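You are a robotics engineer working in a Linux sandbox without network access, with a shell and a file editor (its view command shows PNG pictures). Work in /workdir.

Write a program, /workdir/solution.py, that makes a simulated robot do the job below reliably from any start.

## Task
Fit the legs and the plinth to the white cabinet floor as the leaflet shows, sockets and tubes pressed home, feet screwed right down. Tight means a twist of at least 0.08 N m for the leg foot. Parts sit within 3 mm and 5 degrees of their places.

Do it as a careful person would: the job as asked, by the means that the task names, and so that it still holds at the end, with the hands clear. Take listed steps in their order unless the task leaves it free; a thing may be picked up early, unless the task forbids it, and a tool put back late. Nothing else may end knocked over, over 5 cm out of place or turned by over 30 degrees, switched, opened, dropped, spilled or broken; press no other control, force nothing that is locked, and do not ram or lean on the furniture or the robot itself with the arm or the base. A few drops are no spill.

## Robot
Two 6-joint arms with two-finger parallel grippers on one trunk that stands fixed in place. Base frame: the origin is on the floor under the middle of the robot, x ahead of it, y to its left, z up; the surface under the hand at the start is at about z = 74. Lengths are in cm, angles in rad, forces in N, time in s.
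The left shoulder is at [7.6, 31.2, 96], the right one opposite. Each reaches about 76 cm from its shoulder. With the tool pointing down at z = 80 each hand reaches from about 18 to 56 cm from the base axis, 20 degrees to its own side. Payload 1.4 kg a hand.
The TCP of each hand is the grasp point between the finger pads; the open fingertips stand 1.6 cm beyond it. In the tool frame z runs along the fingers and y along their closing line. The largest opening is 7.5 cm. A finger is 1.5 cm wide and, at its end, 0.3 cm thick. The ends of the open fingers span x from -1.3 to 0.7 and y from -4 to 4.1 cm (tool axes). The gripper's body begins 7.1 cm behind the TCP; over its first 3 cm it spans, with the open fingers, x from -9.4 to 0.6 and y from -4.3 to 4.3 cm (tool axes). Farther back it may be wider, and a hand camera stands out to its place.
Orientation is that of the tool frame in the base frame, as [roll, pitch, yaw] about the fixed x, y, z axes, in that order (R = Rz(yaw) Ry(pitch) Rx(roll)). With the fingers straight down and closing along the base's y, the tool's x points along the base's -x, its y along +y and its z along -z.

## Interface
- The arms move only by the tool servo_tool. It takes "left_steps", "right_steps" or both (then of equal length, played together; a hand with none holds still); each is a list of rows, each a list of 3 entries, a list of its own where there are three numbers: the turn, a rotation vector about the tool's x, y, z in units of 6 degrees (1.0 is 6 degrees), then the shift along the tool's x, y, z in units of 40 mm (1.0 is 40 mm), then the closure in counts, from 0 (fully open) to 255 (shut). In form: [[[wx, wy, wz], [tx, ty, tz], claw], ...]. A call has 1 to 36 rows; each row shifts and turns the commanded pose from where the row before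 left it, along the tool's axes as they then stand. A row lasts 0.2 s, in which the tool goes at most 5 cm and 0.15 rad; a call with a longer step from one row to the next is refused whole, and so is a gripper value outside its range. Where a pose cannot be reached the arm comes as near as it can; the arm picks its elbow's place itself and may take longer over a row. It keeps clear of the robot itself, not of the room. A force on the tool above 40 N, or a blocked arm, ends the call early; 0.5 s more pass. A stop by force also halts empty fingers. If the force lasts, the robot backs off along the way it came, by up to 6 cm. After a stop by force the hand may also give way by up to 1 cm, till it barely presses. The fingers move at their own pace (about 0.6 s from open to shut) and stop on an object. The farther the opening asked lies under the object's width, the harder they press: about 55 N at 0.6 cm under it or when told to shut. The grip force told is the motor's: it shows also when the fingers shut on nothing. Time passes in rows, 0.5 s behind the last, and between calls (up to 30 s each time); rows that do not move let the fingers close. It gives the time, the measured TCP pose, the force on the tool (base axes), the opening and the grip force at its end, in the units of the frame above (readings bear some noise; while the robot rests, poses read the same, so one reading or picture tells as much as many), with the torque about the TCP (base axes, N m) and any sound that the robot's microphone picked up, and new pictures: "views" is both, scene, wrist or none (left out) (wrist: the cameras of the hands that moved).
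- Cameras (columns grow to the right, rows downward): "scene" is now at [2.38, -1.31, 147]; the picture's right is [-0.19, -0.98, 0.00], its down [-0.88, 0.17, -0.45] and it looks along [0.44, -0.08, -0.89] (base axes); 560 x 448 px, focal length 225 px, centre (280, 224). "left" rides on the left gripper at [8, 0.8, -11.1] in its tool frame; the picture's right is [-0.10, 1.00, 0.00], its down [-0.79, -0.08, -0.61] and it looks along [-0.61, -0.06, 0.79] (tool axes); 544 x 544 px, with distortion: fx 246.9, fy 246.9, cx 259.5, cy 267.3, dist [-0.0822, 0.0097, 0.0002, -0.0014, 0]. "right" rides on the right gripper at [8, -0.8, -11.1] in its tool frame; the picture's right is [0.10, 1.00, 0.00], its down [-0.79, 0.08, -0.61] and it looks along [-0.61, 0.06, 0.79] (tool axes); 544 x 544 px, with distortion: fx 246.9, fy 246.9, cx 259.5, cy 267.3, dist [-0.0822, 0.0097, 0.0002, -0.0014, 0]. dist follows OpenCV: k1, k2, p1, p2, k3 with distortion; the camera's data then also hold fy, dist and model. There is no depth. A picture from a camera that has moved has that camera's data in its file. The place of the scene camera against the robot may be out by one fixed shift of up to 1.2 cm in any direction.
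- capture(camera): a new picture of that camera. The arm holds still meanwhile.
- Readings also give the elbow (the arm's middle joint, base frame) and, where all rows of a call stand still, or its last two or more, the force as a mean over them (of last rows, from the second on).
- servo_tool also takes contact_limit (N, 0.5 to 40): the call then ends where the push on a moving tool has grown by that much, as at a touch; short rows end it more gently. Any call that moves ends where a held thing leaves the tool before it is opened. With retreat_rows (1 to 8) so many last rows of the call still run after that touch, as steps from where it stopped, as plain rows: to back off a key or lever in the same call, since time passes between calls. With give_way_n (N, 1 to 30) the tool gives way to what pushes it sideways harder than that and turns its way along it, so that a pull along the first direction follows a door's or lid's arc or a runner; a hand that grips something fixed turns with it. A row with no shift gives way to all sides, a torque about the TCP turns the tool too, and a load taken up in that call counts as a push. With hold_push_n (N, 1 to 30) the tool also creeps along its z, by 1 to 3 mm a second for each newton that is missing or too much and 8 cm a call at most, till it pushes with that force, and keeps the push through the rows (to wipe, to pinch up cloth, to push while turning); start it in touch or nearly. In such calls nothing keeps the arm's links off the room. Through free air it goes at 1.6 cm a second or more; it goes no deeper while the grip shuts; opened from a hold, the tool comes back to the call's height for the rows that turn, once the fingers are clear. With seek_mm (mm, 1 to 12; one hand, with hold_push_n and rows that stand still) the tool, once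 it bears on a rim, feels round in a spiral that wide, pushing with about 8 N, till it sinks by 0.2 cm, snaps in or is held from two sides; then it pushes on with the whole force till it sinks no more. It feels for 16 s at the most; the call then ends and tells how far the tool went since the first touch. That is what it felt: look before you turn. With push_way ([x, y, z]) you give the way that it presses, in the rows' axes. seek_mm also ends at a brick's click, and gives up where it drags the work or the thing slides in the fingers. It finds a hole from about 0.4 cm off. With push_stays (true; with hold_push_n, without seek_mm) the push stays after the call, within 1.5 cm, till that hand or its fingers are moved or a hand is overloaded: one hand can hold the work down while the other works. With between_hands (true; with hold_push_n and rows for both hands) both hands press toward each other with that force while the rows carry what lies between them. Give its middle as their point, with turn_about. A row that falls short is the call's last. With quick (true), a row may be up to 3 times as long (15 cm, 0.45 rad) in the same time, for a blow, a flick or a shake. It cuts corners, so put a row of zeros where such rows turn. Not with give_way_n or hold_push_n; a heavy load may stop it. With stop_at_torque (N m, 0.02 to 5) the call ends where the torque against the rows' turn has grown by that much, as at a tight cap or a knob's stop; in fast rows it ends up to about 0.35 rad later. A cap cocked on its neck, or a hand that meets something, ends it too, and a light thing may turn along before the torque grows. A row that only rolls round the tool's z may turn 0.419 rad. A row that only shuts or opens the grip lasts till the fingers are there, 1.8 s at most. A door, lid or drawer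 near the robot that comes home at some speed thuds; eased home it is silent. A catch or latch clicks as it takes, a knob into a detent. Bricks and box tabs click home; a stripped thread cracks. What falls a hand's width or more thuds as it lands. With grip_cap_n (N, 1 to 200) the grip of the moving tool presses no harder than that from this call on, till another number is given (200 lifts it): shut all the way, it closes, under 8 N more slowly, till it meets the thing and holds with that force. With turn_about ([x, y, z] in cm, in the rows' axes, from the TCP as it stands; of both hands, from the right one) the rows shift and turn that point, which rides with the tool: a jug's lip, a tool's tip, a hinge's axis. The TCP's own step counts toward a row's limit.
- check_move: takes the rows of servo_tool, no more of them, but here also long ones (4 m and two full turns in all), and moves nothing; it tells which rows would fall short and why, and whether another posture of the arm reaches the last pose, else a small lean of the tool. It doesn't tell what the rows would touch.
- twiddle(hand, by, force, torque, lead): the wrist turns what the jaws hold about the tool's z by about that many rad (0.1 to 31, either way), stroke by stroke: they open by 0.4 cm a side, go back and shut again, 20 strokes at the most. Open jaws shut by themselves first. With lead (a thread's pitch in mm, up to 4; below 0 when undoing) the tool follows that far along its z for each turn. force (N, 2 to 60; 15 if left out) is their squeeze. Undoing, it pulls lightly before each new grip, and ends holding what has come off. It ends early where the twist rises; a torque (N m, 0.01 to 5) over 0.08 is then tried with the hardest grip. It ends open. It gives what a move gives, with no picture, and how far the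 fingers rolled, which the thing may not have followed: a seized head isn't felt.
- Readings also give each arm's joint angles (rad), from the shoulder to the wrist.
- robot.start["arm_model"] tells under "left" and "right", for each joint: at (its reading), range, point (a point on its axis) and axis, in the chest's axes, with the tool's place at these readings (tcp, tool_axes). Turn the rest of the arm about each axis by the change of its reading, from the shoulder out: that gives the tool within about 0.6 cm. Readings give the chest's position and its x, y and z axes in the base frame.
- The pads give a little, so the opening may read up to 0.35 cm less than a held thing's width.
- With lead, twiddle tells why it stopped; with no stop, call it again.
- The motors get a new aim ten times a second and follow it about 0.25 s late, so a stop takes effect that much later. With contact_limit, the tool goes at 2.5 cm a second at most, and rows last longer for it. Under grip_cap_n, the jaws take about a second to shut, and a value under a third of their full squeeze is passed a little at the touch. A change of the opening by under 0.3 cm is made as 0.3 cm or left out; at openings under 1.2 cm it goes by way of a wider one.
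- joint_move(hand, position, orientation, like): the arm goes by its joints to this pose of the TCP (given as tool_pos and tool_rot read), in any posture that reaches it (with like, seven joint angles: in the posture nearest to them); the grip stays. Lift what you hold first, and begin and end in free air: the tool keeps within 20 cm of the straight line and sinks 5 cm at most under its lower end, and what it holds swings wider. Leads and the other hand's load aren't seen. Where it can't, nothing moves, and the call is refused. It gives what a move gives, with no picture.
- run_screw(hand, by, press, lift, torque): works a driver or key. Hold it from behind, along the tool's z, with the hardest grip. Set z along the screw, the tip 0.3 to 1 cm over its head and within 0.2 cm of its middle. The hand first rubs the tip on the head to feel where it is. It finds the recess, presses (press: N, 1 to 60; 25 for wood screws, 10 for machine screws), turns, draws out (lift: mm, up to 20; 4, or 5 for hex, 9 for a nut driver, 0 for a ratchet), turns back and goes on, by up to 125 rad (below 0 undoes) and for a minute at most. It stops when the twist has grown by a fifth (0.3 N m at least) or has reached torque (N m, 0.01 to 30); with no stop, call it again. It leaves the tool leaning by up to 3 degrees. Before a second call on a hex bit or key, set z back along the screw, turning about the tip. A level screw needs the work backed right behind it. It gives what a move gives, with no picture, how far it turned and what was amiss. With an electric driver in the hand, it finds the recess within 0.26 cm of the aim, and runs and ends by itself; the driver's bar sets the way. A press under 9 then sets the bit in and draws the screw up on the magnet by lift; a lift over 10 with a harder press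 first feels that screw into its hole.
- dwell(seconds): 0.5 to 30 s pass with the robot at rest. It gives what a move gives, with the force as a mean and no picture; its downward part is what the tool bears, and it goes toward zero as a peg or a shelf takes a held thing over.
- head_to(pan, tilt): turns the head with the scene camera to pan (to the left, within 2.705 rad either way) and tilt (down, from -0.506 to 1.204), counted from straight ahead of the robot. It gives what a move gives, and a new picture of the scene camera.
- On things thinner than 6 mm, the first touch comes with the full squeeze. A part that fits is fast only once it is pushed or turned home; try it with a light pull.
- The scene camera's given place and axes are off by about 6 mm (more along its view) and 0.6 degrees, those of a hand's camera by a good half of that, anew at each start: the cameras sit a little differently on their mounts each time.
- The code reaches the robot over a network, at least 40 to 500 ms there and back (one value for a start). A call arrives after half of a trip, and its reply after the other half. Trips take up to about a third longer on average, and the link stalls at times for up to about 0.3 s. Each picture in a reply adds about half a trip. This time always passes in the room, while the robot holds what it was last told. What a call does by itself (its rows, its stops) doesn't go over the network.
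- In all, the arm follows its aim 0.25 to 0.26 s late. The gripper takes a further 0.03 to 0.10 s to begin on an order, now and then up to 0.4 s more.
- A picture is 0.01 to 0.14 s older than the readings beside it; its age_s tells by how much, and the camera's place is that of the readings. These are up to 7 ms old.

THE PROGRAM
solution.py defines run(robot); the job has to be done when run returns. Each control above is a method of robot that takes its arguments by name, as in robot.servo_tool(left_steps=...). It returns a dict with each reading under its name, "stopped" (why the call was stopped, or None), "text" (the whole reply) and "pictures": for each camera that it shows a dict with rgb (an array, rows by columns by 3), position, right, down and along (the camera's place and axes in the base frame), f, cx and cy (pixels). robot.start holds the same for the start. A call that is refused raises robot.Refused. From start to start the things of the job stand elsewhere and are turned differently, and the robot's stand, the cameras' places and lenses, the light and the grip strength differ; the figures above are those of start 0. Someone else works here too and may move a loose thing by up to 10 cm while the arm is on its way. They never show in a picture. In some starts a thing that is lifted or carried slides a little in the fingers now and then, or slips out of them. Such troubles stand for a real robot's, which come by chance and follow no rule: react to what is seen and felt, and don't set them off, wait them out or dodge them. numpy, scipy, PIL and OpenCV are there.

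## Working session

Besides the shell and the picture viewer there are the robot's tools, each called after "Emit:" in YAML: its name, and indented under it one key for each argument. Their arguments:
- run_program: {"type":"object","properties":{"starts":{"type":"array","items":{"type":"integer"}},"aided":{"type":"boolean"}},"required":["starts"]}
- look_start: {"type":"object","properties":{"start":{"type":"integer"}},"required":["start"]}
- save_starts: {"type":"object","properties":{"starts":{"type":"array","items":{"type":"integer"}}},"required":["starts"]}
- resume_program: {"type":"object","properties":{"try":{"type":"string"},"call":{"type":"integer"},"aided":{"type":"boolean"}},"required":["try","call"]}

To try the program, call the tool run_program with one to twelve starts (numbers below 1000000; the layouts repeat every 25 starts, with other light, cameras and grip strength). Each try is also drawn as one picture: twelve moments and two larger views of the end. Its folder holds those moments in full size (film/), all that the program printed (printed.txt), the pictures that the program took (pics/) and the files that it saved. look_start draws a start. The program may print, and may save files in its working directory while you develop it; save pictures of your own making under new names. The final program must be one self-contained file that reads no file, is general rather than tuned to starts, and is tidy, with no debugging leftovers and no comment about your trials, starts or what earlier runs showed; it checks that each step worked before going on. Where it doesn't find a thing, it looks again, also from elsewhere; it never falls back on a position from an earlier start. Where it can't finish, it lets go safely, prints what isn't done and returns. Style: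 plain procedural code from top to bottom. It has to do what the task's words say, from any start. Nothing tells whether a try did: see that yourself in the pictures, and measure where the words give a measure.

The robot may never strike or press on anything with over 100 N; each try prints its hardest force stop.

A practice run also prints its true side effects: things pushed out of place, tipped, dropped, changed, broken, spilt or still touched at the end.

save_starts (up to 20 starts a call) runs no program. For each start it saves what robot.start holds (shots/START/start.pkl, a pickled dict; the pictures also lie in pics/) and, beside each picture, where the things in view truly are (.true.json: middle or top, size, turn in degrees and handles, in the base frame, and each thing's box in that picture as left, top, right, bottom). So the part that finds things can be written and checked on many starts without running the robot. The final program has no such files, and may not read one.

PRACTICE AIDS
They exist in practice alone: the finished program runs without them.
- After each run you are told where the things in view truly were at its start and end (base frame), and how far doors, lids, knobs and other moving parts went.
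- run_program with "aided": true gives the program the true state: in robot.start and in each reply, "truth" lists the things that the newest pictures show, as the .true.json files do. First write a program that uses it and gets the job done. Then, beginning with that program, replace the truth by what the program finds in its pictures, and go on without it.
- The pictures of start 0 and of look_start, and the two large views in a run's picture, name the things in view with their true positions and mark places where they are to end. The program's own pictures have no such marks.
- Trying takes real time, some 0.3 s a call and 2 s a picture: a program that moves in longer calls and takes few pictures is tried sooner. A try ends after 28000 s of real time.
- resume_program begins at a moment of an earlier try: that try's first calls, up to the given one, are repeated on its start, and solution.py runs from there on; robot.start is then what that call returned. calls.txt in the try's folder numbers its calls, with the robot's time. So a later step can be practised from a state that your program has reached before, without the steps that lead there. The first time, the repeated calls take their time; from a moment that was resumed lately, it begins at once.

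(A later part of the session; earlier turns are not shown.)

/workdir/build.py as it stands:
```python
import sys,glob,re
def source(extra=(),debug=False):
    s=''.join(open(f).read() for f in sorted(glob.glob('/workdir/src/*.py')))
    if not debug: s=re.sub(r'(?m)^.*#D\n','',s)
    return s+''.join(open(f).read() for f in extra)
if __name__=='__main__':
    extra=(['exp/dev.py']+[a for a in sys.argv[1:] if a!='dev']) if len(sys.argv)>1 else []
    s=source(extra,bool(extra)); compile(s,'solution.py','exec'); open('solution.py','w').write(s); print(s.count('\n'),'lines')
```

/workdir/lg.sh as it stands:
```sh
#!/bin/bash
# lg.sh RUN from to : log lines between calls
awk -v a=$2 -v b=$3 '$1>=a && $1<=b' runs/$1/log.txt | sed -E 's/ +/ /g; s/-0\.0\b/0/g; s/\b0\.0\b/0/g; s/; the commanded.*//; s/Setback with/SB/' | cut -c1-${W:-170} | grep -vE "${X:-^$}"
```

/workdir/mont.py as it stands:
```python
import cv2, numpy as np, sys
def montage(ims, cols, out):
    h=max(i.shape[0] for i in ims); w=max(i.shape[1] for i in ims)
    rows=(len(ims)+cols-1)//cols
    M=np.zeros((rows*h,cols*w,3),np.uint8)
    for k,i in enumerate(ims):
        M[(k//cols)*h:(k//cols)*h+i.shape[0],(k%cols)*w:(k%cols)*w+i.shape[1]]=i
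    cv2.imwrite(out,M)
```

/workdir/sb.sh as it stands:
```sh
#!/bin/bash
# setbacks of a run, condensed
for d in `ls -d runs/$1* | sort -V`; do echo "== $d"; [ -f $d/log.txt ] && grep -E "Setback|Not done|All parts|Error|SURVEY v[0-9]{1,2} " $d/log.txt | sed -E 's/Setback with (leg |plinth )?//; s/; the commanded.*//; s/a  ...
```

```bash
cd /workdir && python3 build.py dev && python3 -c "import ast;ast.parse(open('solution.py').read())" && grep -A6 "^7 \|^19 " v/mock.txt | cut -c1-900
```

```text
2562 lines
7 [ 54.5 -14. ]  Sr25/10>25 Sr35/12>35 Sr50/14>50 Sl5/9>5 Tl5/20 Tr45/11>45 Tl30/21 Tl35/11>55 (leg tub [26 34. 2.] by [-3 6.] tur 0 65 27) () (leg tub [24 40. 2.] by [-3 6.] tur 0 60 30) () (leg tub [20 24. 2.] by [-3 -3. tur 0 55 31) () (leg tub [22 45. 2.] by [-3 6.] tur 0 55 32) () (leg tub [20 51. 2.] by [-6 -4. tur 61 40 82) () Tl45/22 Tr50/11>40 (leg tub [17 22. 2.] by [-4 5.] tur -48 50 90) () Tl50/23 Tl35/11>55 Cr45/23 Cr30/10>30 (pli cli [ 20. -36 2.] by [-2 4.] tur 0 55 104) () (pli cli [ 18. -32 2.] by [-3 3.] tur 0 50 20) () Cr50/14>50 Fr30/7>30 (rig 45 110) Fr40/9>40 (rig 45 70) Fr15/7>15 (rig 0 190) Fr15/6>15 (rig 25 140) Br30/8>30 (rig 30 60 1.1 7.7) (lef 18 70 1.5 4.7) 35s/1390
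19 [ 54.5 -14. ]  Sr20/10>20 Sr40/12>40 Sl50/17>50 Sl0/8>0 Tl35/15 Tr25/7>25 Tl35/15>55 Tl50/26 Tr30/14>60 (leg tub [26 42. 2.] by [-5 -5. tur 0 65 24) () (leg tub [22 38. 2.] by [-5 -5. tur 0 55 28) () Tl50/18>40 Cr40/25>40 (pli cli [ 25. -24 2.] by [-1 7.] tur 0 55 38) () (pli cli [ 24. -18 2.] by [-4 5.] tur 0 55 34) () (pli cli [ 20. -14 2.] by [ -2. -10 tur 0 50 26) () (pli cli [ 19. -22 2.] by [-9 -3. tur 0 35 27) () Cr40/24 Cr35/12>35 Fr25/7>25 (rig 35 110) Fr40/8>40 (rig 45 80) Fr0/6>0 (rig 0 190) Fr23/8>35 (rig 10 190) Br25/7>25 (rig 28 60 1.5 6.9) (lef 15 70 1.9 4.3) 29s/1336
10 [39.5  1. ]  Sl25/10>25 Sl0/8>0 Sl0/8>0 Sl0/8>0 Tl25/7>25 Tl40/15>50 Tl10/20 Tr40/11>50 Tl25/21 Tr40/11>50 Cr5/8>5 Cr0/17 Cl0/8>0 Fr0/6>0 (rig 5 190) Fr30/8>30 (lef 5 190) Fr0/6>0 (rig 0 190) Fr30/10>30 (lef 0 190) Br5/6>5 (rig 0 40 1.9 1.7) (lef 0 40 1.9 1.7) 24s/1349
```

Emit:
run_program:
  starts: [2,4,7,10,13,19,22,24]
  aided: true

```text
start 2: the program ran to its end; ended at 2186 s after 711 calls; force stops 0; side effects: none; picture: runs/029_start2/film.png
truly, at the start (base frame, cm): plinth clip middle [68.7, -12.0, 75.7], turned -175.0 degrees; plinth clip middle [66.3, -35.9, 75.7], turned -105.0 degrees; plinth board middle [49.0, -45.6, 78.9], turned -180.0 degrees; leg socket middle [34.6, 23.5, 75.6], turned -11.0 degrees; leg tube middle [53.9, 21.8, 75.6], turned 87.0 degrees; leg foot middle [49.1, -53.1, 75.7], turned 129.0 degrees; leg socket middle [46.4, 38.5, 75.6], turned 142.0 degrees; leg tube middle [66.4, 23.5, 75.6], turned 41.0 degrees; leg foot middle [56.6, -26.5, 75.7], turned -152.0 degrees; leg socket middle [46.9, 16.3, 75.6], turned -14.0 degrees; leg tube middle [60.6, 32.2, 75.6], turned 134.0 degrees; leg foot middle [28.9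, -33.8, 75.7], turned 60.0 degrees; leg socket middle [43.3, 28.1, 75.6], turned 3.0 degrees; leg tube middle [65.5, 46.1, 75.6], turned 40.0 degrees; leg foot middle [53.3, -39.3, 75.7], turned -98.0 degrees; cabinet floor middle [49.5, -4.0, 74.9], turned -90.0 degrees
truly, at the end (base frame, cm): plinth clip middle [55.4, 6.6, 79.7], turned -89.0 degrees; plinth clip middle [55.4, -14.4, 79.7], turned -90.0 degrees; plinth board middle [58.5, -3.9, 80.7], turned -90.0 degrees; leg socket middle [54.6, -14.5, 76.4], turned -90.0 degrees; leg tube middle [54.6, -14.5, 80.4], turned -171.0 degrees; leg foot middle [40.9, -14.5, 84.2], turned 118.0 degrees; leg socket middle [54.7, 6.5, 76.5], turned 180.0 degrees; leg tube middle [40.9, -14.5, 80.4], turned -165.0 degrees; leg foot middle [40.9, 6.5, 84.2], turned -118.0 degrees; leg socket middle [40.9, -14.5, 76.5], turned 0.0 degrees; leg tube middle [40.9, 6.5, 80.4], turned 168.0 degrees; leg foot middle [54.7, 6.6, 84.2], turned 48.0 degrees; leg socket middle [41.0, 6.5, 76.5], turned 0.0 degrees; leg tube middle [54.7, 6.5, 80.4], turned 91.0 degrees; leg foot middle [54.6, -14.5, 84.1], turned 95.0 degrees

start 4: the program ran to its end; ended at 1848 s after 708 calls; force stops 1, the hardest at 42 N; side effects: none; picture: runs/029_start4/film.png
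truly, at the start (base frame, cm): plinth clip middle [58.4, -33.7, 75.7], turned -179.0 degrees; plinth clip middle [53.5, -40.9, 75.7], turned -110.0 degrees; plinth board middle [44.0, -50.6, 78.9], turned -180.0 degrees; leg socket middle [26.6, 5.3, 75.6], turned -78.0 degrees; leg tube middle [60.2, 15.3, 75.6], turned 3.0 degrees; leg foot middle [63.5, -25.7, 75.7], turned 74.0 degrees; leg socket middle [34.0, 19.3, 75.6], turned 22.0 degrees; leg tube middle [53.1, 21.6, 78.2], turned -94.0 degrees; leg foot middle [46.3, -36.4, 75.7], turned -96.0 degrees; leg socket middle [50.2, 13.3, 75.6], turned 157.0 degrees; leg tube middle [53.9, 27.2, 78.2], turned -81.0 degrees; leg foot middle [24.2, -41.9, 75.7], turned 171.0 degrees; leg socket middle [44.7, 22.3, 75.6], turned -95.0 degrees; leg tube middle [39.3, 29.5, 78.2], turned -53.0 degrees; cabinet floor middle [44.5, -9.0, 74.9], turned -90.0 degrees
truly, at the end (base frame, cm): plinth clip middle [50.3, 1.5, 79.7], turned -90.0 degrees; plinth clip middle [50.4, -19.5, 79.7], turned -90.0 degrees; plinth board middle [53.6, -8.9, 80.7], turned -90.0 degrees; leg socket middle [49.6, -19.5, 76.5], turned -90.0 degrees; leg tube middle [36.0, 1.5, 80.4], turned -150.0 degrees; leg foot middle [35.9, -19.5, 84.2], turned 62.0 degrees; leg socket middle [35.9, -19.5, 76.5], turned 0.0 degrees; leg tube middle [35.9, -19.5, 80.4], turned -161.0 degrees; leg foot middle [36.0, 1.5, 84.2], turned -105.0 degrees; leg socket middle [49.7, 1.5, 76.5], turned 0.0 degrees; leg tube middle [49.7, 1.5, 80.4], turned -133.0 degrees; leg foot middle [49.7, 1.5, 84.2], turned 164.0 degrees; leg socket middle [36.0, 1.5, 76.5], turned -90.0 degrees; leg tube middle [49.6, -19.5, 80.4], turned -123.0 degrees; leg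 foot middle [49.6, -19.5, 84.1], turned -165.0 degrees

start 7: the program ran to its end; ended at 1020 s after 378 calls; force stops 0; side effects: none; picture: runs/029_start7/film.png
truly, at the start (base frame, cm): plinth clip middle [55.3, -69.0, 75.7], turned 0.0 degrees; plinth clip middle [74.2, -49.5, 75.7], turned -155.0 degrees; plinth board middle [54.0, -55.6, 78.9], turned -180.0 degrees; leg socket middle [38.0, 13.6, 75.6], turned 56.0 degrees; leg tube middle [74.5, 10.4, 75.6], turned -141.0 degrees; leg foot middle [61.0, -42.5, 75.7], turned 86.0 degrees; leg socket middle [45.7, 30.8, 75.6], turned -40.0 degrees; leg tube middle [63.6, 10.8, 75.6], turned 154.0 degrees; leg foot middle [38.3, -33.3, 75.7], turned -8.0 degrees; leg socket middle [48.1, 9.1, 75.6], turned -107.0 degrees; leg tube middle [80.6, 20.4, 75.6], turned 112.0 degrees; leg foot middle [36.5, -17.1, 75.7], turned -10.0 degrees; leg socket middle [47.2, 20.3, 75.6], turned -93.0 degrees; leg tube middle [56.5, 29.7, 75.6], turned 178.0 degrees; leg foot middle [36.1, -47.5, 75.7], turned -141.0 degrees
truly, at the end (base frame, cm): plinth clip middle [55.3, -69.0, 75.7], turned 0.0 degrees; plinth clip middle [74.2, -49.5, 75.7], turned -155.0 degrees; plinth board middle [54.0, -55.6, 78.9], turned -180.0 degrees; leg socket middle [59.7, -24.5, 76.5], turned 0.0 degrees; leg tube middle [46.0, -24.5, 80.4], turned -119.0 degrees; leg foot middle [61.0, -42.5, 75.7], turned 86.0 degrees; leg socket middle [46.0, -3.5, 76.5], turned 180.0 degrees; leg tube middle [59.7, -3.5, 80.4], turned 143.0 degrees; leg foot middle [38.3, -33.3, 75.7], turned -8.0 degrees; leg socket middle [59.7, -3.5, 76.5], turned -90.0 degrees; leg tube middle [81.6, 20.7, 75.6], turned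 21.0 degrees; leg foot middle [36.5, -17.1, 75.7], turned -10.0 degrees; leg socket middle [46.0, -24.5, 76.5], turned 180.0 degrees; leg tube middle [59.7, -24.5, 80.4], turned 129.0 degrees; leg foot middle [36.1, -47.5, 75.7], turned -141.0 degrees

start 10: the program ran to its end; ended at 2320 s after 880 calls; force stops 0; side effects: none; picture: runs/029_start10/film.png
truly, at the start (base frame, cm): plinth clip middle [44.0, -47.9, 75.7], turned -18.0 degrees; plinth clip middle [47.7, -33.3, 75.7], turned -8.0 degrees; plinth board middle [39.0, -40.6, 78.9], turned -180.0 degrees; leg socket middle [31.0, 22.8, 75.6], turned -96.0 degrees; leg tube middle [54.5, 25.9, 75.6], turned -113.0 degrees; leg foot middle [28.1, -49.6, 75.7], turned -59.0 degrees; leg socket middle [31.8, 37.1, 75.6], turned -142.0 degrees; leg tube middle [47.8, 24.5, 78.2], turned -80.0 degrees; leg foot middle [62.9, -16.0, 75.7], turned 160.0 degrees; leg socket middle [39.7, 23.7, 75.6], turned -67.0 degrees; leg tube middle [63.2, 41.0, 75.6], turned 159.0 degrees; leg foot middle [50.6, -24.9, 75.7], turned 115.0 degrees; leg socket middle [48.0, 37.4, 75.6], turned 138.0 degrees; leg tube middle [54.2, 51.8, 75.6], turned -155.0 degrees; leg foot middle [21.4, -10.7, 75.7], turned -75.0 degrees; cabinet floor middle [39.5, 1.0, 74.9], turned -90.0 degrees
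truly, at the end (base frame, cm): plinth clip middle [45.3, 11.5, 79.7], turned -90.0 degrees; plinth clip middle [45.4, -9.5, 79.7], turned -90.0 degrees; plinth board middle [48.5, 1.1, 80.7], turned -90.0 degrees; leg socket middle [44.7, -9.5, 76.5], turned -180.0 degrees; leg tube middle [44.6, 11.5, 80.4], turned -131.0 degrees; leg foot middle [44.7, -9.5, 84.2], turned 11.0 degrees; leg socket middle [44.7, 11.5, 76.5], turned -180.0 degrees; leg tube middle [44.7, -9.5, 80.4], turned -137.0 degrees; leg foot middle [31.0, -9.6, 84.2], turned 167.0 degrees; leg socket middle [31.0, 11.5, 76.5], turned -90.0 degrees; leg tube middle [30.9, 11.4, 80.4], turned -30.0 degrees; leg foot middle [44.6, 11.5, 84.2], turned 160.0 degrees; leg socket middle [31.0, -9.5, 76.5], turned 90.0 degrees; leg tube middle [31.0, -9.5, 80.4], turned -67.0 degrees; leg foot middle [30.9, 11.4, 84.2], turned -67.0 degrees; white swatch middle [27.0, -91.0, 74.9], turned -86.0 degrees

start 13: the program ran to its end; ended at 2130 s after 724 calls; force stops 0; side effects: none; picture: runs/029_start13/film.png
truly, at the start (base frame, cm): plinth clip middle [48.2, -39.0, 75.7], turned 35.0 degrees; plinth clip middle [55.7, -47.3, 75.7], turned -112.0 degrees; plinth board middle [39.0, -55.6, 78.9], turned -180.0 degrees; leg socket middle [23.8, 8.8, 75.6], turned -20.0 degrees; leg tube middle [48.2, 9.6, 75.6], turned 174.0 degrees; leg foot middle [21.7, -28.6, 75.7], turned 171.0 degrees; leg socket middle [29.7, 33.1, 75.6], turned -32.0 degrees; leg tube middle [49.9, 14.9, 78.2], turned -95.0 degrees; leg foot middle [41.3, -46.2, 75.7], turned 19.0 degrees; leg socket middle [37.4, 11.4, 75.6], turned -160.0 degrees; leg tube middle [44.9, 21.5, 75.6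], turned 18.0 degrees; leg foot middle [21.3, -35.4, 75.7], turned -160.0 degrees; leg socket middle [28.8, 20.9, 75.6], turned 151.0 degrees; leg tube middle [52.6, 34.3, 75.6], turned 60.0 degrees; leg foot middle [25.3, -62.3, 75.7], turned 9.0 degrees; cabinet floor middle [39.5, -14.0, 74.9], turned -90.0 degrees
truly, at the end (base frame, cm): plinth clip middle [45.4, -3.5, 79.7], turned -90.0 degrees; plinth clip middle [45.3, -24.5, 79.7], turned -90.0 degrees; plinth board middle [48.6, -14.0, 80.7], turned -90.0 degrees; leg socket middle [44.6, -24.5, 76.4], turned -90.0 degrees; leg tube middle [31.0, -3.5, 80.4], turned -129.0 degrees; leg foot middle [30.9, -24.5, 84.1], turned -176.0 degrees; leg socket middle [44.7, -3.5, 76.4], turned -90.0 degrees; leg tube middle [44.6, -24.5, 80.4], turned -83.0 degrees; leg foot middle [44.7, -3.5, 84.1], turned 15.0 degrees; leg socket middle [30.9, -24.5, 76.4], turned 180.0 degrees; leg tube middle [44.7, -3.5, 80.4], turned -150.0 degrees; leg foot middle [31.0, -3.5, 84.2], turned 44.0 degrees; leg socket middle [31.0, -3.5, 76.5], turned 90.0 degrees; leg tube middle [30.9, -24.5, 80.4], turned 90.0 degrees; leg foot middle [44.6, -24.5, 84.1], turned 13.0 degrees

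start 19: the program ran to its end; ended at 948 s after 332 calls; force stops 0; side effects: none; picture: runs/029_start19/film.png
truly, at the start (base frame, cm): plinth clip middle [65.6, -37.7, 75.7], turned 1.0 degrees; plinth clip middle [79.5, -37.9, 75.7], turned 46.0 degrees; plinth board middle [54.0, -55.6, 78.9], turned -180.0 degrees; leg socket middle [40.3, 10.9, 75.6], turned -122.0 degrees; leg tube middle [69.9, 6.6, 75.6], turned 141.0 degrees; leg foot middle [51.3, -32.8, 75.7], turned -2.0 degrees; leg socket middle [42.3, 30.2, 75.6], turned -156.0 degrees; leg tube middle [62.0, 16.6, 78.2], turned -90.0 degrees; leg foot middle [34.0, -12.1, 75.7], turned -115.0 degrees; leg socket middle [53.5, 9.1, 75.6], turned 66.0 degrees; leg tube middle [61.1, 28.9, 75.6], turned -79.0 degrees; leg foot middle [34.3, -32.6, 75.7], turned 134.0 degrees; leg socket middle [53.4, 21.4, 75.6], turned 69.0 degrees; leg tube middle [80.5, 28.1, 75.6], turned 48.0 degrees; leg foot middle [35.2, -44.8, 75.7], turned 90.0 degrees
truly, at the end (base frame, cm): plinth clip middle [65.6, -37.7, 75.7], turned 1.0 degrees; plinth clip middle [79.5, -37.9, 75.7], turned 46.0 degrees; plinth board middle [54.0, -55.6, 78.9], turned -180.0 degrees; leg socket middle [59.7, -24.5, 76.5], turned -180.0 degrees; leg tube middle [46.0, -24.5, 80.4], turned -96.0 degrees; leg foot middle [51.3, -32.8, 75.7], turned -2.0 degrees; leg socket middle [59.7, -3.5, 76.5], turned 90.0 degrees; leg tube middle [59.7, -24.5, 80.4], turned -71.0 degrees; leg foot middle [34.0, -12.1, 75.7], turned -115.0 degrees; leg socket middle [46.0, -24.5, 76.5], turned 0.0 degrees; leg tube middle [59.6, -3.5, 80.4], turned 166.0 degrees; leg foot middle [34.3, -32.6, 75.7], turned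 134.0 degrees; leg socket middle [46.0, -3.5, 76.5], turned -180.0 degrees; leg tube middle [80.6, 25.7, 75.6], turned -4.0 degrees; leg foot middle [35.2, -44.8, 75.7], turned 90.0 degrees; cabinet floor middle [54.5, -14.0, 74.9], turned -90.0 degrees

start 22: the program ran to its end; ended at 2180 s after 688 calls; force stops 0; side effects: none; picture: runs/029_start22/film.png
truly, at the start (base frame, cm): plinth clip middle [57.5, -34.3, 75.7], turned 15.0 degrees; plinth clip middle [58.5, -15.8, 75.7], turned -173.0 degrees; plinth board middle [39.0, -55.6, 78.9], turned -180.0 degrees; leg socket middle [25.9, 13.8, 75.6], turned -156.0 degrees; leg tube middle [62.3, 0.9, 75.6], turned 161.0 degrees; leg foot middle [40.3, -39.2, 75.7], turned -75.0 degrees; leg socket middle [25.1, 26.4, 75.6], turned -143.0 degrees; leg tube middle [48.0, 9.8, 75.6], turned 54.0 degrees; leg socket middle [35.7, 10.3, 75.6], turned -63.0 degrees; leg tube middle [49.8, 20.9, 75.6], turned -56.0 degrees; leg foot middle [21.7, -31.4, 75.7], turned -67.0 degrees; leg socket middle [35.3, 24.7, 75.6], turned -79.0 degrees; leg tube middle [45.6, 32.4, 75.6], turned 24.0 degrees; leg foot middle [27.6, -46.4, 76.5], turned -90.0 degrees; cabinet floor middle [39.5, -14.0, 74.9], turned -90.0 degrees
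truly, at the end (base frame, cm): plinth clip middle [45.3, -24.5, 79.7], turned -90.0 degrees; plinth clip middle [45.4, -3.5, 79.7], turned -90.0 degrees; plinth board middle [48.5, -14.2, 80.7], turned -90.0 degrees; leg socket middle [44.7, -3.5, 76.4], turned 0.0 degrees; leg tube middle [31.0, -3.5, 80.4], turned 40.0 degrees; leg foot middle [31.0, -3.5, 84.2], turned -71.0 degrees; leg socket middle [31.0, -3.5, 76.5], turned 180.0 degrees; leg tube middle [44.7, -24.5, 80.4], turned -154.0 degrees; leg foot middle [44.7, -24.5, 84.1], turned -115.0 degrees; leg socket middle [44.7, -24.5, 76.4], turned -90.0 degrees; leg tube middle [31.0, -24.5, 80.4], turned 129.0 degrees; leg foot middle [44.7, -3.5, 84.1], turned -90.0 degrees; leg socket middle [31.0, -24.5, 76.5], turned 180.0 degrees; leg tube middle [44.7, -3.5, 80.4], turned -150.0 degrees; leg foot middle [31.0, -24.5, 84.1], turned -82.0 degrees

start 24: the program ran to its end; ended at 1326 s after 441 calls; force stops 0; side effects: none; picture: runs/029_start24/film.png
truly, at the start (base frame, cm): plinth clip middle [64.5, -57.3, 75.7], turned 53.0 degrees; plinth clip middle [57.3, -39.1, 75.7], turned 151.0 degrees; plinth board middle [49.0, -50.6, 78.9], turned -180.0 degrees; leg socket middle [36.4, 13.4, 75.6], turned 77.0 degrees; leg tube middle [61.2, 14.9, 75.6], turned -97.0 degrees; leg foot middle [49.0, -28.2, 75.7], turned 142.0 degrees; leg socket middle [34.7, 23.0, 75.6], turned 139.0 degrees; leg tube middle [52.1, 23.6, 75.6], turned 93.0 degrees; leg foot middle [58.0, -31.0, 75.7], turned -171.0 degrees; leg socket middle [46.3, 11.5, 75.6], turned 84.0 degrees; leg tube middle [62.9, 29.4, 75.6], turned 173.0 degrees; leg foot middle [31.3, -13.1, 75.7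], turned -92.0 degrees; leg socket middle [45.4, 25.2, 75.6], turned -97.0 degrees; leg tube middle [48.2, 34.1, 75.6], turned 31.0 degrees; leg foot middle [42.1, -60.2, 75.7], turned 4.0 degrees; cabinet floor middle [49.5, -9.0, 74.9], turned -90.0 degrees
truly, at the end (base frame, cm): plinth clip middle [55.3, -19.5, 79.7], turned -89.0 degrees; plinth board middle [49.0, -50.6, 78.9], turned -180.0 degrees; leg socket middle [54.7, -19.4, 76.4], turned 0.0 degrees; leg tube middle [41.0, -19.4, 80.4], turned 95.0 degrees; leg foot middle [49.0, -28.2, 75.7], turned 142.0 degrees; leg socket middle [41.0, 1.6, 76.4], turned 90.0 degrees; leg tube middle [54.7, -19.4, 80.4], turned 136.0 degrees; leg foot middle [58.0, -31.0, 75.7], turned -171.0 degrees; leg socket middle [54.7, 1.6, 76.4], turned 0.0 degrees; leg tube middle [41.0, 1.6, 80.4], turned 171.0 degrees; leg foot middle [31.3, -13.1, 75.7], turned -92.0 degrees; leg socket middle [41.0, -19.4, 76.5], turned 180.0 degrees; leg tube middle [54.7, 1.6, 80.4], turned -149.0 degrees; leg foot middle [42.1, -60.2, 75.7], turned 4.0 degrees
```

```bash
cd /workdir && ./sb.sh 029 | cut -c1-200; for s in 7 19 24; do echo == $s; grep -nE "drag|landed|SURVEY|Setback|Error" runs/029_start$s/log.txt | cut -c1-190 | tail -22; done
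```

```text
== runs/029_start2
 37 149 SURVEY v17 [4, 4, 2, 4, 1] mouth [1.65 2.8 3.16 3.89]
 294 832 SURVEY v55 [0, 0, 1, 4, 1] mouth []
 711 2186 All parts are fitted.
== runs/029_start4
 35 111 SURVEY v16 [4, 4, 2, 4, 1] mouth [1.51 3.05 2.9 5.38]
 108 289 socket 3: the leg socket has not gone home
 708 1848 All parts are fitted.
== runs/029_start7
 39 136 SURVEY v18 [4, 4, 2, 4, 1] mouth [1.77 1.51 0.31 1.79]
 210 552 SURVEY v47 [0, 2, 2, 4, 1] mouth [ 0.31 -1.65]
 212 558 tube 3: a pose is out of reach
 233 623 SURVEY v54 [0, 2, 2, 4, 1] mouth [0.31 1.94]
 264 703 tube 3: the leg tube does not sit on its seat
 3 270 717 tube 4: there is no leg tube that can be taken
 301 806 SURVEY v72 [0, 1, 2, 4, 1] mouth [0.98]
 303 812 tube 4: a pose is out of reach
 325 876 SURVEY v80 [0, 1, 2, 4, 1] mouth [-0.3]
 347 931 SURVEY v88 [0, 1, 2, 4, 1] mouth [-1.09]
 2 347 931 tube 4: there is no leg tube that can be taken
 376 1016 SURVEY v99 [0, 1, 2, 4, 1] mouth [-0.81]
 2 376 1016 tube 4: there is no leg tube that can be taken
 if DEV.calls > DEV.limit or DEV.setbacks > DEV.most: raise RuntimeError('dev limit')
 RuntimeError: dev limit
== runs/029_start10
 37 131 SURVEY v17 [4, 4, 2, 4, 1] mouth [1.64 1.97 2.8 1.52]
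 5 642 1633 foot 4: the fingers missed the leg foot
 820 2152 board 1: the plinth board is not where it was
 880 2320 All parts are fitted.
== runs/029_start13
 41 170 SURVEY v18 [4, 4, 2, 4, 1] mouth [0.78 3.42 3.84 4.39]
 217 601 clip 1: the plinth clip is not where it was
 227 626 SURVEY v50 [0, 0, 2, 4, 1] mouth []
 434 1257 foot 3: the fingers missed the leg foot
 443 1280 SURVEY v88 [0, 0, 0, 2, 1] mouth []
 532 1551 foot 4: there is no clear way for the arm
 546 1580 foot 4: the fingers missed the leg foot
 724 2130 All parts are fitted.
== runs/029_start19
 45 166 SURVEY v20 [4, 4, 2, 4, 1] mouth [2.12 2.08 1.87 6.6 ]
 100 309 socket 4: the leg socket is not where it was
 112 342 SURVEY v35 [1, 4, 2, 4, 1] mouth [2.08 1.87 0.07 3.12]
 231 646 SURVEY v58 [0, 1, 2, 4, 1] mouth [1.4]
 254 711 SURVEY v66 [0, 1, 2, 4, 1] mouth [2.31]
 271 757 SURVEY v72 [0, 1, 2, 4, 1] mouth [-0.]
 3 271 757 tube 4: there is no leg tube that can be taken
 298 834 SURVEY v81 [0, 1, 2, 4, 1] mouth [-0.]
 3 298 834 tube 4: there is no leg tube that can be taken
 328 940 SURVEY v91 [0, 1, 2, 4, 1] mouth [0.]
 3 328 940 tube 4: there is no leg tube that can be taken
 if DEV.calls > DEV.limit or DEV.setbacks > DEV.most: raise RuntimeError('dev limit')
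 RuntimeError: dev limit
== runs/029_start22
 43 173 SURVEY v19 [4, 4, 2, 4, 1] mouth [ 2.25 2.88 -1.72 0.2 ]
 126 399 tube 1: a move was stopped in row 6 (right hand): the held thing left the tool
 145 470 SURVEY v39 [0, 4, 2, 4, 1] mouth [ 2.88 -1.72 -2.11 0.23]
 272 814 tube 4: the leg tube has not gone home
 303 904 clip 2: the plinth clip is not where it was
 311 929 SURVEY v67 [0, 0, 1, 4, 1] mouth []
 688 2180 All parts are fitted.
== runs/029_start24
 41 168 SURVEY v18 [4, 4, 2, 4, 1] mouth [2.52 2.81 3.13 2.62]
 266 732 clip 2: the plinth clip is not where it was
 278 762 SURVEY v56 [0, 0, 1, 4, 1] mouth []
 280 770 clip 2: the plinth clip is not where it was
 290 794 SURVEY v61 [0, 0, 1, 4, 1] mouth []
 292 805 clip 2: the plinth clip is not where it was
 304 837 SURVEY v67 [0, 0, 1, 4, 1] mouth []
 323 916 SURVEY v75 [0, 0, 1, 4, 1] mouth []
 326 935 clip 2: the plinth clip is not where it was
 336 960 SURVEY v80 [0, 0, 1, 4, 1] mouth []
 338 971 clip 2: the plinth clip is not where it was
 348 998 SURVEY v85 [0, 0, 1, 4, 1] mouth []
 350 1009 clip 2: the plinth clip is not where it was
 360 1034 SURVEY v90 [0, 0, 1, 4, 1] mouth []
 379 1105 SURVEY v98 [0, 0, 1, 4, 1] mouth []
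 4 382 1124 clip 2: the plinth clip is not where it was
 if DEV.calls > DEV.limit or DEV.setbacks > DEV.most: raise RuntimeError('dev limit')
 RuntimeError: dev limit
== 7
95: 264  703 Setback with leg tube 3: the leg tube does not sit on its seat
97: 270  717 Setback with leg tube 4: there is no leg tube that can be taken
98: 272  720 Setback with leg tube 4: there is no leg tube that can be taken
99: 274  723 Setback with leg tube 4: there is no leg tube that can be taken
101: 301  806 SURVEY v72 [0, 1, 2, 4, 1] mouth [0.98] [('blo', -8.0, -29.0), ('lea', 20.0, -10.0), ('rac', 1.0, -42.0)] [-21.64 -64.71]
102: 301  806 drag leg tube [26. 34.  2.] by [-3.  6.] turn 0 slant 70 cost 31
104: 303  812 Setback with leg tube 4: a pose is out of reach
105: 305  816 drag leg tube [27. 34.  2.] by [-3.  6.] turn 0 slant 75 cost 261
107: 310  833     landed [0.6 1.6 -1.0 | 0.1 0.7 0.3] [-0.17  1.71 -1.14 -0.23  0.09  1.36]
108: 312  840     dragged <-21.9 54.3 -0.4 y21 t90/90>
111: 325  876 SURVEY v80 [0, 1, 2, 4, 1] mouth [-0.3] [('blo', -8.0, -29.0), ('lea', 20.0, -10.0), ('rac', 1.0, -42.0)] [-21.64 -64.71]
112: 325  876 drag leg tube [26. 34.  2.] by [-3.  6.] turn 0 slant 75 cost 256
115: 331  892     landed [-6.0 1.1 -27.5 | 0.2 2.4 -0.2] [-0.16  1.8  -1.24 -0.18  0.07  1.36]
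116: 333  898     dragged <-26.7 53.5 -0.1 y21 t90/90>
118: 347  931 SURVEY v88 [0, 1, 2, 4, 1] mouth [-1.09] [('blo', -8.0, -29.0), ('lea', 20.0, -10.0), ('rac', 1.0, -42.0)] [-21.64 -64.71]
119: 347  931 Setback with leg tube 4: there is no leg tube that can be taken
120: 349  935 Setback with leg tube 4: there is no leg tube that can be taken
122: 376 1016 SURVEY v99 [0, 1, 2, 4, 1] mouth [-0.81] [('blo', -8.0, -29.0), ('lea', 20.0, -10.0), ('rac', 1.0, -42.0)] [-21.64 -64.71]
123: 376 1016 Setback with leg tube 4: there is no leg tube that can be taken
124: 378 1020 Setback with leg tube 4: there is no leg tube that can be taken
153:    if DEV.calls > DEV.limit or DEV.setbacks > DEV.most: raise RuntimeError('dev limit')
155:RuntimeError: dev limit
== 19
86: 231  646 SURVEY v58 [0, 1, 2, 4, 1] mouth [1.4] [('blo', -8.0, -29.0), ('lea', 27.0, 4.0), ('rac', 0.0, -42.0)] [-21.46 -65.13]
87: 231  646 drag leg tube [27. 41.  2.] by [-5. -5.] turn 0 slant 65 cost 23
89: 235  657     landed [0.8 -1.1 3.7 | 0.0 -0.6 0.0] [-0.13  1.41 -0.7  -0.33  0.06  1.28]
90: 237  663     dragged <-46.4 -36.9 -0.2 y-33 t90/90>
93: 254  711 SURVEY v66 [0, 1, 2, 4, 1] mouth [2.31] [('blo', -8.0, -29.0), ('lea', 27.0, 4.0), ('rac', 0.0, -42.0)] [-21.46 -65.13]
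94: 254  711 drag leg tube [28. 40.  2.] by [-4. -6.] turn 0 slant 65 cost 26
96: 258  724     landed [2.9 -1.9 8.5 | -0.0 -0.8 -0.3] [-0.14  1.48 -0.86 -0.24  0.06  1.28]
97: 260  731     dragged <-18.2 -41.5 -0.1 y-4 t90/90>
100: 271  757 SURVEY v72 [0, 1, 2, 4, 1] mouth [-0.] [('blo', -8.0, -29.0), ('lea', 27.0, 4.0), ('rac', 0.0, -42.0)] [-21.46 -65.13]
101: 271  757 Setback with leg tube 4: there is no leg tube that can be taken
102: 273  762 Setback with leg tube 4: there is no leg tube that can be taken
103: 275  765 Setback with leg tube 4: there is no leg tube that can be taken
105: 298  834 SURVEY v81 [0, 1, 2, 4, 1] mouth [-0.] [('blo', -8.0, -29.0), ('lea', 27.0, 4.0), ('rac', 0.0, -42.0)] [-21.46 -65.13]
106: 298  834 Setback with leg tube 4: there is no leg tube that can be taken
107: 300  846 Setback with leg tube 4: there is no leg tube that can be taken
108: 302  849 Setback with leg tube 4: there is no leg tube that can be taken
110: 328  940 SURVEY v91 [0, 1, 2, 4, 1] mouth [0.] [('blo', -8.0, -29.0), ('lea', 27.0, 4.0), ('rac', 0.0, -42.0)] [-21.46 -65.13]
111: 328  940 Setback with leg tube 4: there is no leg tube that can be taken
112: 330  945 Setback with leg tube 4: there is no leg tube that can be taken
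113: 332  948 Setback with leg tube 4: there is no leg tube that can be taken
142:    if DEV.calls > DEV.limit or DEV.setbacks > DEV.most: raise RuntimeError('dev limit')
144:RuntimeError: dev limit
== 24
120: 336  960 SURVEY v80 [0, 0, 1, 4, 1] mouth [] [('blo', -8.0, -28.0), ('lea', 23.0, -5.0), ('rac', 0.0, -42.0)] [-21.16 -64.16]
121: 336  960 drag plinth clip [ 15. -48.   2.] by [-4. -5.] turn 0 slant 35 cost 33
123: 338  971 Setback with plinth clip 2: the plinth clip is not where it was
124: 348  998 SURVEY v85 [0, 0, 1, 4, 1] mouth [] [('blo', -8.0, -28.0), ('lea', 23.0, -5.0), ('rac', 0.0, -42.0)] [-21.16 -64.16]
125: 348  998 drag plinth clip [ 15. -48.   2.] by [-4. -2.] turn 0 slant 35 cost 35
127: 350 1009 Setback with plinth clip 2: the plinth clip is not where it was
128: 360 1034 SURVEY v90 [0, 0, 1, 4, 1] mouth [] [('blo', -8.0, -28.0), ('lea', 23.0, -5.0), ('rac', 0.0, -42.0)] [-21.16 -64.16]
129: 379 1105 SURVEY v98 [0, 0, 1, 4, 1] mouth [] [('blo', -8.0, -28.0), ('lea', 23.0, -5.0), ('rac', 0.0, -42.0)] [-21.16 -64.16]
130: 379 1105 drag plinth clip [ 15. -48.   2.] by [-4. -5.] turn 0 slant 35 cost 35
132: 382 1124 Setback with plinth clip 2: the plinth clip is not where it was
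133: 392 1153 SURVEY v103 [0, 0, 1, 4, 1] mouth [] [('blo', -8.0, -28.0), ('lea', 23.0, -5.0), ('rac', 0.0, -42.0)] [-21.16 -64.16]
134: 392 1153 drag plinth clip [ 15. -48.   2.] by [-4. -2.] turn 0 slant 35 cost 37
136: 394 1164 Setback with plinth clip 2: the plinth clip is not where it was
137: 406 1197 SURVEY v109 [0, 0, 1, 4, 1] mouth [] [('blo', -8.0, -28.0), ('lea', 23.0, -5.0), ('rac', 0.0, -42.0)] [-21.16 -64.16]
138: 406 1197 drag plinth clip [ 15. -48.   2.] by [-4. -5.] turn 0 slant 35 cost 38
140: 409 1211 Setback with plinth clip 2: the plinth clip is not where it was
141: 419 1235 SURVEY v114 [0, 0, 1, 4, 1] mouth [] [('blo', -8.0, -28.0), ('lea', 23.0, -5.0), ('rac', 0.0, -42.0)] [-21.16 -64.16]
142: 438 1308 SURVEY v122 [0, 0, 1, 4, 1] mouth [] [('blo', -8.0, -28.0), ('lea', 23.0, -5.0), ('rac', 0.0, -42.0)] [-21.16 -64.16]
143: 438 1308 drag plinth clip [ 15. -48.   2.] by [-4. -2.] turn 0 slant 35 cost 39
145: 441 1326 Setback with plinth clip 2: the plinth clip is not where it was
168:    if DEV.calls > DEV.limit or DEV.setbacks > DEV.most: raise RuntimeError('dev limit')
170:RuntimeError: dev limit
```

```bash
cd /workdir && grep -B1 -A1 "close" runs/029_start24/log.txt | sed -n '/drag/,$p' | cut -c1-170 | head -14; echo; W=190 ./lg.sh 029_start10 636 680 | head -40; cat show.py | head -30
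```

```text
 264  720 drag plinth clip [ 15. -48.   2.] by [-4. -2.] turn 0 slant 35 cost 28
 266  732   close v51 0.00 cover -0.92 cal 0 0.00 0 [0.0 0.0 0.0 | 0.0 0.0 0.0] <92.0 -377.0 -40.0 y-89 t0/0>
 266  732 Setback with plinth clip 2: the plinth clip is not where it was
--
 278  762 drag plinth clip [ 15. -48.   2.] by [-4. -2.] turn 0 slant 35 cost 30
 280  770   close v57 0.00 cover -0.81 cal 0 0.00 0 [0.0 0.0 0.0 | 0.0 0.0 0.0] <92.0 -379.0 -40.0 y-89 t0/0>
 280  770 Setback with plinth clip 2: the plinth clip is not where it was
--
 290  794 drag plinth clip [ 15. -48.   2.] by [-4. -2.] turn 0 slant 35 cost 31
 292  805   close v62 0.00 cover -0.87 cal 0 0.00 0 [0.0 0.0 0.0 | 0.0 0.0 0.0] <92.0 -379.0 -40.0 y-89 t0/0>
 292  805 Setback with plinth clip 2: the plinth clip is not where it was
--
 323  916 drag plinth clip [ 15. -48.   2.] by [-4. -2.] turn 0 slant 35 cost 33
 326  935   close v76 0.00 cover -0.85 cal 0 0.00 0 [0.0 0.0 0.0 | 0.0 0.0 0.0] <-0.0 -1.0 -0.0 y53 t0/0>

 636 1625 close v101 0.78 cover 0.95 cal 0 0.89 1 [-0.7 1.2 0 | -0.1 0 -0.1] <0.3 0.3 0 y-75 t0/0>
 637 1627 STOP 11 right hand out of reach, : row 3 (row 3: the arm would meet the robot's body; short by 0.6 cm and 0.017 rad)
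 639 1628 STOP 5 right hand out of reach, : row 1 (row 1: the arm would meet the robot's body; short by 1.9 cm and 0.017 rad)
 641 1631 shut 0 [6.8 3.7 37.0 | 1.2 -1.4 0.2]
 642 1633 SB leg foot 4: the fingers missed the leg foot
 651 1662 SURVEY v104 [0, 0, 0, 1, 1] mouth [] [('blo', -8.0, -28.0), ('lea', 27.0, 13.0), ('rac', 0, -42.0)] [-20.17 -64.54]
 651 1662 take leg foot [-18. -12. 2.] left slant 5 moves 1 cost 9
 653 1668 STOP 17 left hand out of reach, : row 12 (row 12: the arm would meet the robot's body; short by 0.9 cm and 0 rad)
 655 1670 close v105 0.63 cover 0.86 cal 0 0.81 1 [-1.3 -1.3 0 | -1.5 0.9 0.3] <-0.1 0.1 0 y-75 t0/2>
 656 1673 STOP 14 left hand out of reach, : row 9 (row 9: the arm would meet the robot's body; short by 0.9 cm and 0.017 rad)
 658 1674 STOP 5 left hand out of reach, : row 1 (row 1: the arm would meet the robot's body; short by 1.3 cm and 0.017 rad)
 660 1677 shut 0 [9.9 4.2 30.9 | 0.4 -1.4 -0.6]
 661 1679 SB leg foot 4: the fingers missed the leg foot
 671 1718 SURVEY v108 [0, 0, 0, 1, 1] mouth [] [('blo', -8.0, -28.0), ('lea', 27.0, 13.0), ('rac', 0, -42.0)] [-20.17 -64.54]
 671 1718 take leg foot [-18. -12. 2.] right slant 5 moves 1 cost 9
 674 1734 STOP 34 right hand out of reach, : row 29 (row 29: the arm would meet the robot's body; short by 2.7 cm and 0 rad)
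 676 1736 close v109 0.78 cover 0.97 cal 0 0.85 2 [-1.0 -0.6 0 | -0.3 0.3 -0.1] <0.1 0.4 0 y-75 t0/0>
 677 1738 STOP 16 right hand out of reach, : row 7 (row 7: the arm would meet the robot's body; short by 0.6 cm and 0.017 rad)
 679 1740 STOP 5 right hand out of reach, : row 1 (row 1: the arm would meet the robot's body; short by 3.6 cm and 0.035 rad)
import pickle,sys,cv2,glob,numpy as np
from mont import montage
import types
if 'rec' not in sys.modules:
    sys.modules['rec']=types.ModuleType('rec');sys.modules['rec'].Record=type('Record',(types.SimpleNamespace,),{})
def rundir(r): return (glob.glob(f'/workdir/runs/{r}') or sorted(glob.glob(f'/workdir/runs/{r}*')))[-1]
def load(r,n): return pickle.load(open(f'{rundir(r)}/v{n:03d}.pkl','rb'))
def img(r,n,crop=True):
    d=load(r,n);im=d['rgb'][:,:,::-1]
    if 'hand' in d: im=im[::-1,::-1][140 if crop else 0:]
    im=im.copy();cv2.putText(im,f"{n} {d['tag']}",(5,16),0,.5,(0,0,255));return im
if __name__=='__main__':
    montage([img(sys.argv[1],int(n)) for n in sys.argv[2:]],3,'v/a.png')
```

```bash
cd /workdir && python3 show.py 029_start24 51 76 56 && W=190 ./lg.sh 029_start10 680 790 | grep -v "shut \[" | head -40; W=190 ./lg.sh 029_start13 425 446;  W=190 ./lg.sh 029_start13 528 560
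```

```text
 681 1743 shut 0 [8.7 2.7 49.0 | 0.3 -1.5 0.4]
 682 1744 SB leg foot 4: the fingers missed the leg foot
 690 1763 SURVEY v112 [0, 0, 0, 1, 1] mouth [] [('blo', -8.0, -28.0), ('lea', 27.0, 13.0), ('rac', 0, -42.0)] [-20.17 -64.54]
 709 1824 SURVEY v120 [0, 0, 0, 1, 1] mouth [] [('blo', -8.0, -28.0), ('lea', 27.0, 13.0), ('rac', 0, -42.0)] [-20.17 -64.54]
 709 1824 take leg foot [-18. -12. 2.] right slant 30 moves 1 cost 10
 711 1833 DETOUR right 0 leg foot gap 1.7 at 34/38 [-18. -62. 30.] [-18. -12. 7.] [-1.2 0.2 -0.2 1.3 -0. 0. ] [ 1.1 0.7 0.2 1.1 -0.2 -0.3]
 712 1841 STOP 40 right hand out of reach, : row 35 (row 35: the arm would meet the robot's body; short by 3.6 cm and 0.017 rad)
 714 1843 STOP 5 right hand out of reach, : row 1 (row 1: the arm would meet the robot's body; short by 0.7 cm and 0 rad)
 716 1844 close v121 0.72 cover 0.93 cal 0 0.90 1 [-1.5 1.4 0 | 0.4 0.9 0] <-0.3 0.3 0 y-75 t0/1>
 717 1846 STOP 15 right hand out of reach, : row 5 (row 5: the arm would meet the robot's body; short by 0.7 cm and 0 rad)
 719 1848 STOP 5 right hand out of reach, : row 1 (row 1: the arm would meet the robot's body; short by 4.1 cm and 0.035 rad)
 721 1851 shut 0 [11.0 7.3 52.2 | 0.8 -1.2 0.5]
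 722 1852 SB leg foot 4: the fingers missed the leg foot
 731 1880 SURVEY v124 [0, 0, 0, 1, 1] mouth [] [('blo', -8.0, -28.0), ('lea', 27.0, 13.0), ('rac', 0, -42.0)] [-20.17 -64.54]
 731 1880 take leg foot [-18. -12. 2.] left slant 10 moves 1 cost 10
 733 1889 STOP 28 left hand out of reach, : row 23 (row 23: the arm would meet the robot's body; short by 0.6 cm and 0 rad)
 735 1890 close v125 0.64 cover 0.93 cal 0 0.76 1 [-1.7 0.9 0 | -1.6 1.4 -0.3] <-0.3 0.4 0 y-75 t0/2>
 736 1893 STOP 14 left hand out of reach, : row 9 (row 9: the arm would meet the robot's body; short by 1.7 cm and 0.035 rad)
 738 1895 STOP 5 left hand out of reach, : row 1 (row 1: the arm would meet the robot's body; short by 2.2 cm and 0.017 rad)
 740 1897 shut 0 [1.7 2.2 36.4 | -0.4 1.0 -0.8]
 741 1899 SB leg foot 4: the fingers missed the leg foot
 750 1927 SURVEY v128 [0, 0, 0, 1, 1] mouth [] [('blo', -8.0, -28.0), ('lea', 27.0, 13.0), ('rac', 0, -42.0)] [-20.17 -64.54]
 750 1927 take leg foot [-18. -12. 2.] right slant 25 moves 1 cost 11
 752 1938 STOP 34 right hand out of reach, : row 32 (row 32: the arm would meet the robot's body; short by 0.4 cm and 0.017 rad)
 754 1940 close v129 0.74 cover 0.92 cal 0 0.91 1 [-0.1 -0.5 0 | 0.4 -1.0 -0.5] <0.6 0.3 0 y-75 t0/1>
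 757 1946 shut 4.65 [-0.5 1.2 1.1 | 0.2 0.1 -0.1]
 760 1952 in hand v130 cal 0 0.96 0 still 0.78 [-1.3 1.2 0.1 | 0 0 0.1] <0.5 0.3 0.3 y-66 t1/0> slid 0.78 [-1.3 1.3 0.5 | 0.1 0 0.3] <0.4 0.5 0.7 y-66 t1/0>
 760 1952 hover slant 25 v130 q [ 0.83 0.8 -0.41 1.09 0.46 1.61]
 763 1958 land [0. 0.] [-0.3 -0.5] [1.2 0.7 -9.0 | 0.4 -0.1 0] 
 766 1963 SET leg foot 3 fast False v131 0.79 [0.6 0 13.1 | -0.3 0.8 0.4] <0 0 -13.0 y-66 t0/0>
 766 1963 stroke left slant 5 span 190
 426 1246 close v85 0.78 cover 0.96 cal 0 0.77 6 [0.5 -0.3 0 | 0.9 1.1 -0.4] <0.9 -0.5 0 y171 t0/1>
 427 1248 STOP 11 right hand out of reach, : row 3 (row 3: the arm would meet the robot's body; short by 0.4 cm and 0.017 rad)
 429 1250 STOP 11 right hand out of reach, : row 2 (row 2: the arm would meet the robot's body; short by 0.5 cm and 0.017 rad)
 431 1252 STOP 5 right hand out of reach, : row 1 (row 1: the arm would meet the robot's body; short by 1.4 cm and 0.017 rad)
 433 1255 shut 0 [4.3 -0.3 31.7 | -0.7 -1.1 0.7]
 434 1257 SB leg foot 3: the fingers missed the leg foot
 436 1261 clear by 1 [0.72 1.02]
 443 1280 SURVEY v88 [0, 0, 0, 2, 1] mouth [] [('blo', -8.0, -28.0), ('lea', 21.0, 1.0), ('rac', 0, -41.0)] [-20.6 -64.11]
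 443 1280 take leg foot [-18. -15. 2.] right slant 20 moves 1 cost 10
 445 1290 STOP 31 right hand out of reach, : row 28 (row 28: the arm would meet the robot's body; short by 0.8 cm and 0.017 rad)
 530 1544 take leg foot [-8. 0. 3.] left slant 53 moves 1 cost 10
 532 1551 DETOUR left -0.9 [-18. 75. 30.] [-9. 1. 8.] [ 1.2 0.2 -0.2 1.3 -0. 0. ] [-1.2 0.6 0.4 -0.2 0.5 -0.5]
 532 1551 SB leg foot 4: there is no clear way for the arm
 536 1565 SET leg foot 3 fast False v104 0.27 [-0.3 -0.2 15.1 | 0.2 -0.3 0.1] <-4.0 106.0 66.0 y177 t58/0>
 536 1565 take leg foot [-8. 0. 3.] left slant 53 moves 1 cost 10
 538 1570 STOP 14 left hand out of reach, : row 9 (row 9: the arm would meet the robot's body; short by 0.7 cm and 0.052 rad)
 540 1572 close v105 0.70 cover 0.94 cal 0 0.76 4 [-0.7 -0.2 0 | 0.2 -0.2 1.1] <0.2 0.5 -0.2 y177 t58/58>
 541 1574 STOP 13 left hand out of reach, : row 2 (row 2: the arm would meet the robot's body; short by 1.0 cm and 0.017 rad)
 543 1576 STOP 6 left hand out of reach, : row 1 (row 1: the arm would meet the robot's body; short by 1.7 cm and 0.035 rad)
 545 1578 shut 0 [15.9 -4.2 58.0 | 1.6 -0.4 -3.9]
 546 1580 SB leg foot 4: the fingers missed the leg foot
 558 1620 SURVEY v109 [0, 0, 0, 1, 1] mouth [] [('blo', -8.0, -28.0), ('lea', 21.0, 1.0), ('rac', 0, -41.0)] [-20.6 -64.11]
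 558 1620 take leg foot [-8. 0. 3.] left slant 18 moves 1 cost 10
 560 1628 close v110 0.75 cover 0.97 cal 0 0.86 1 [-1.1 -0.6 0 | 0 0.3 -0.5] <0 0.5 -0.1 y177 t58/58>
```

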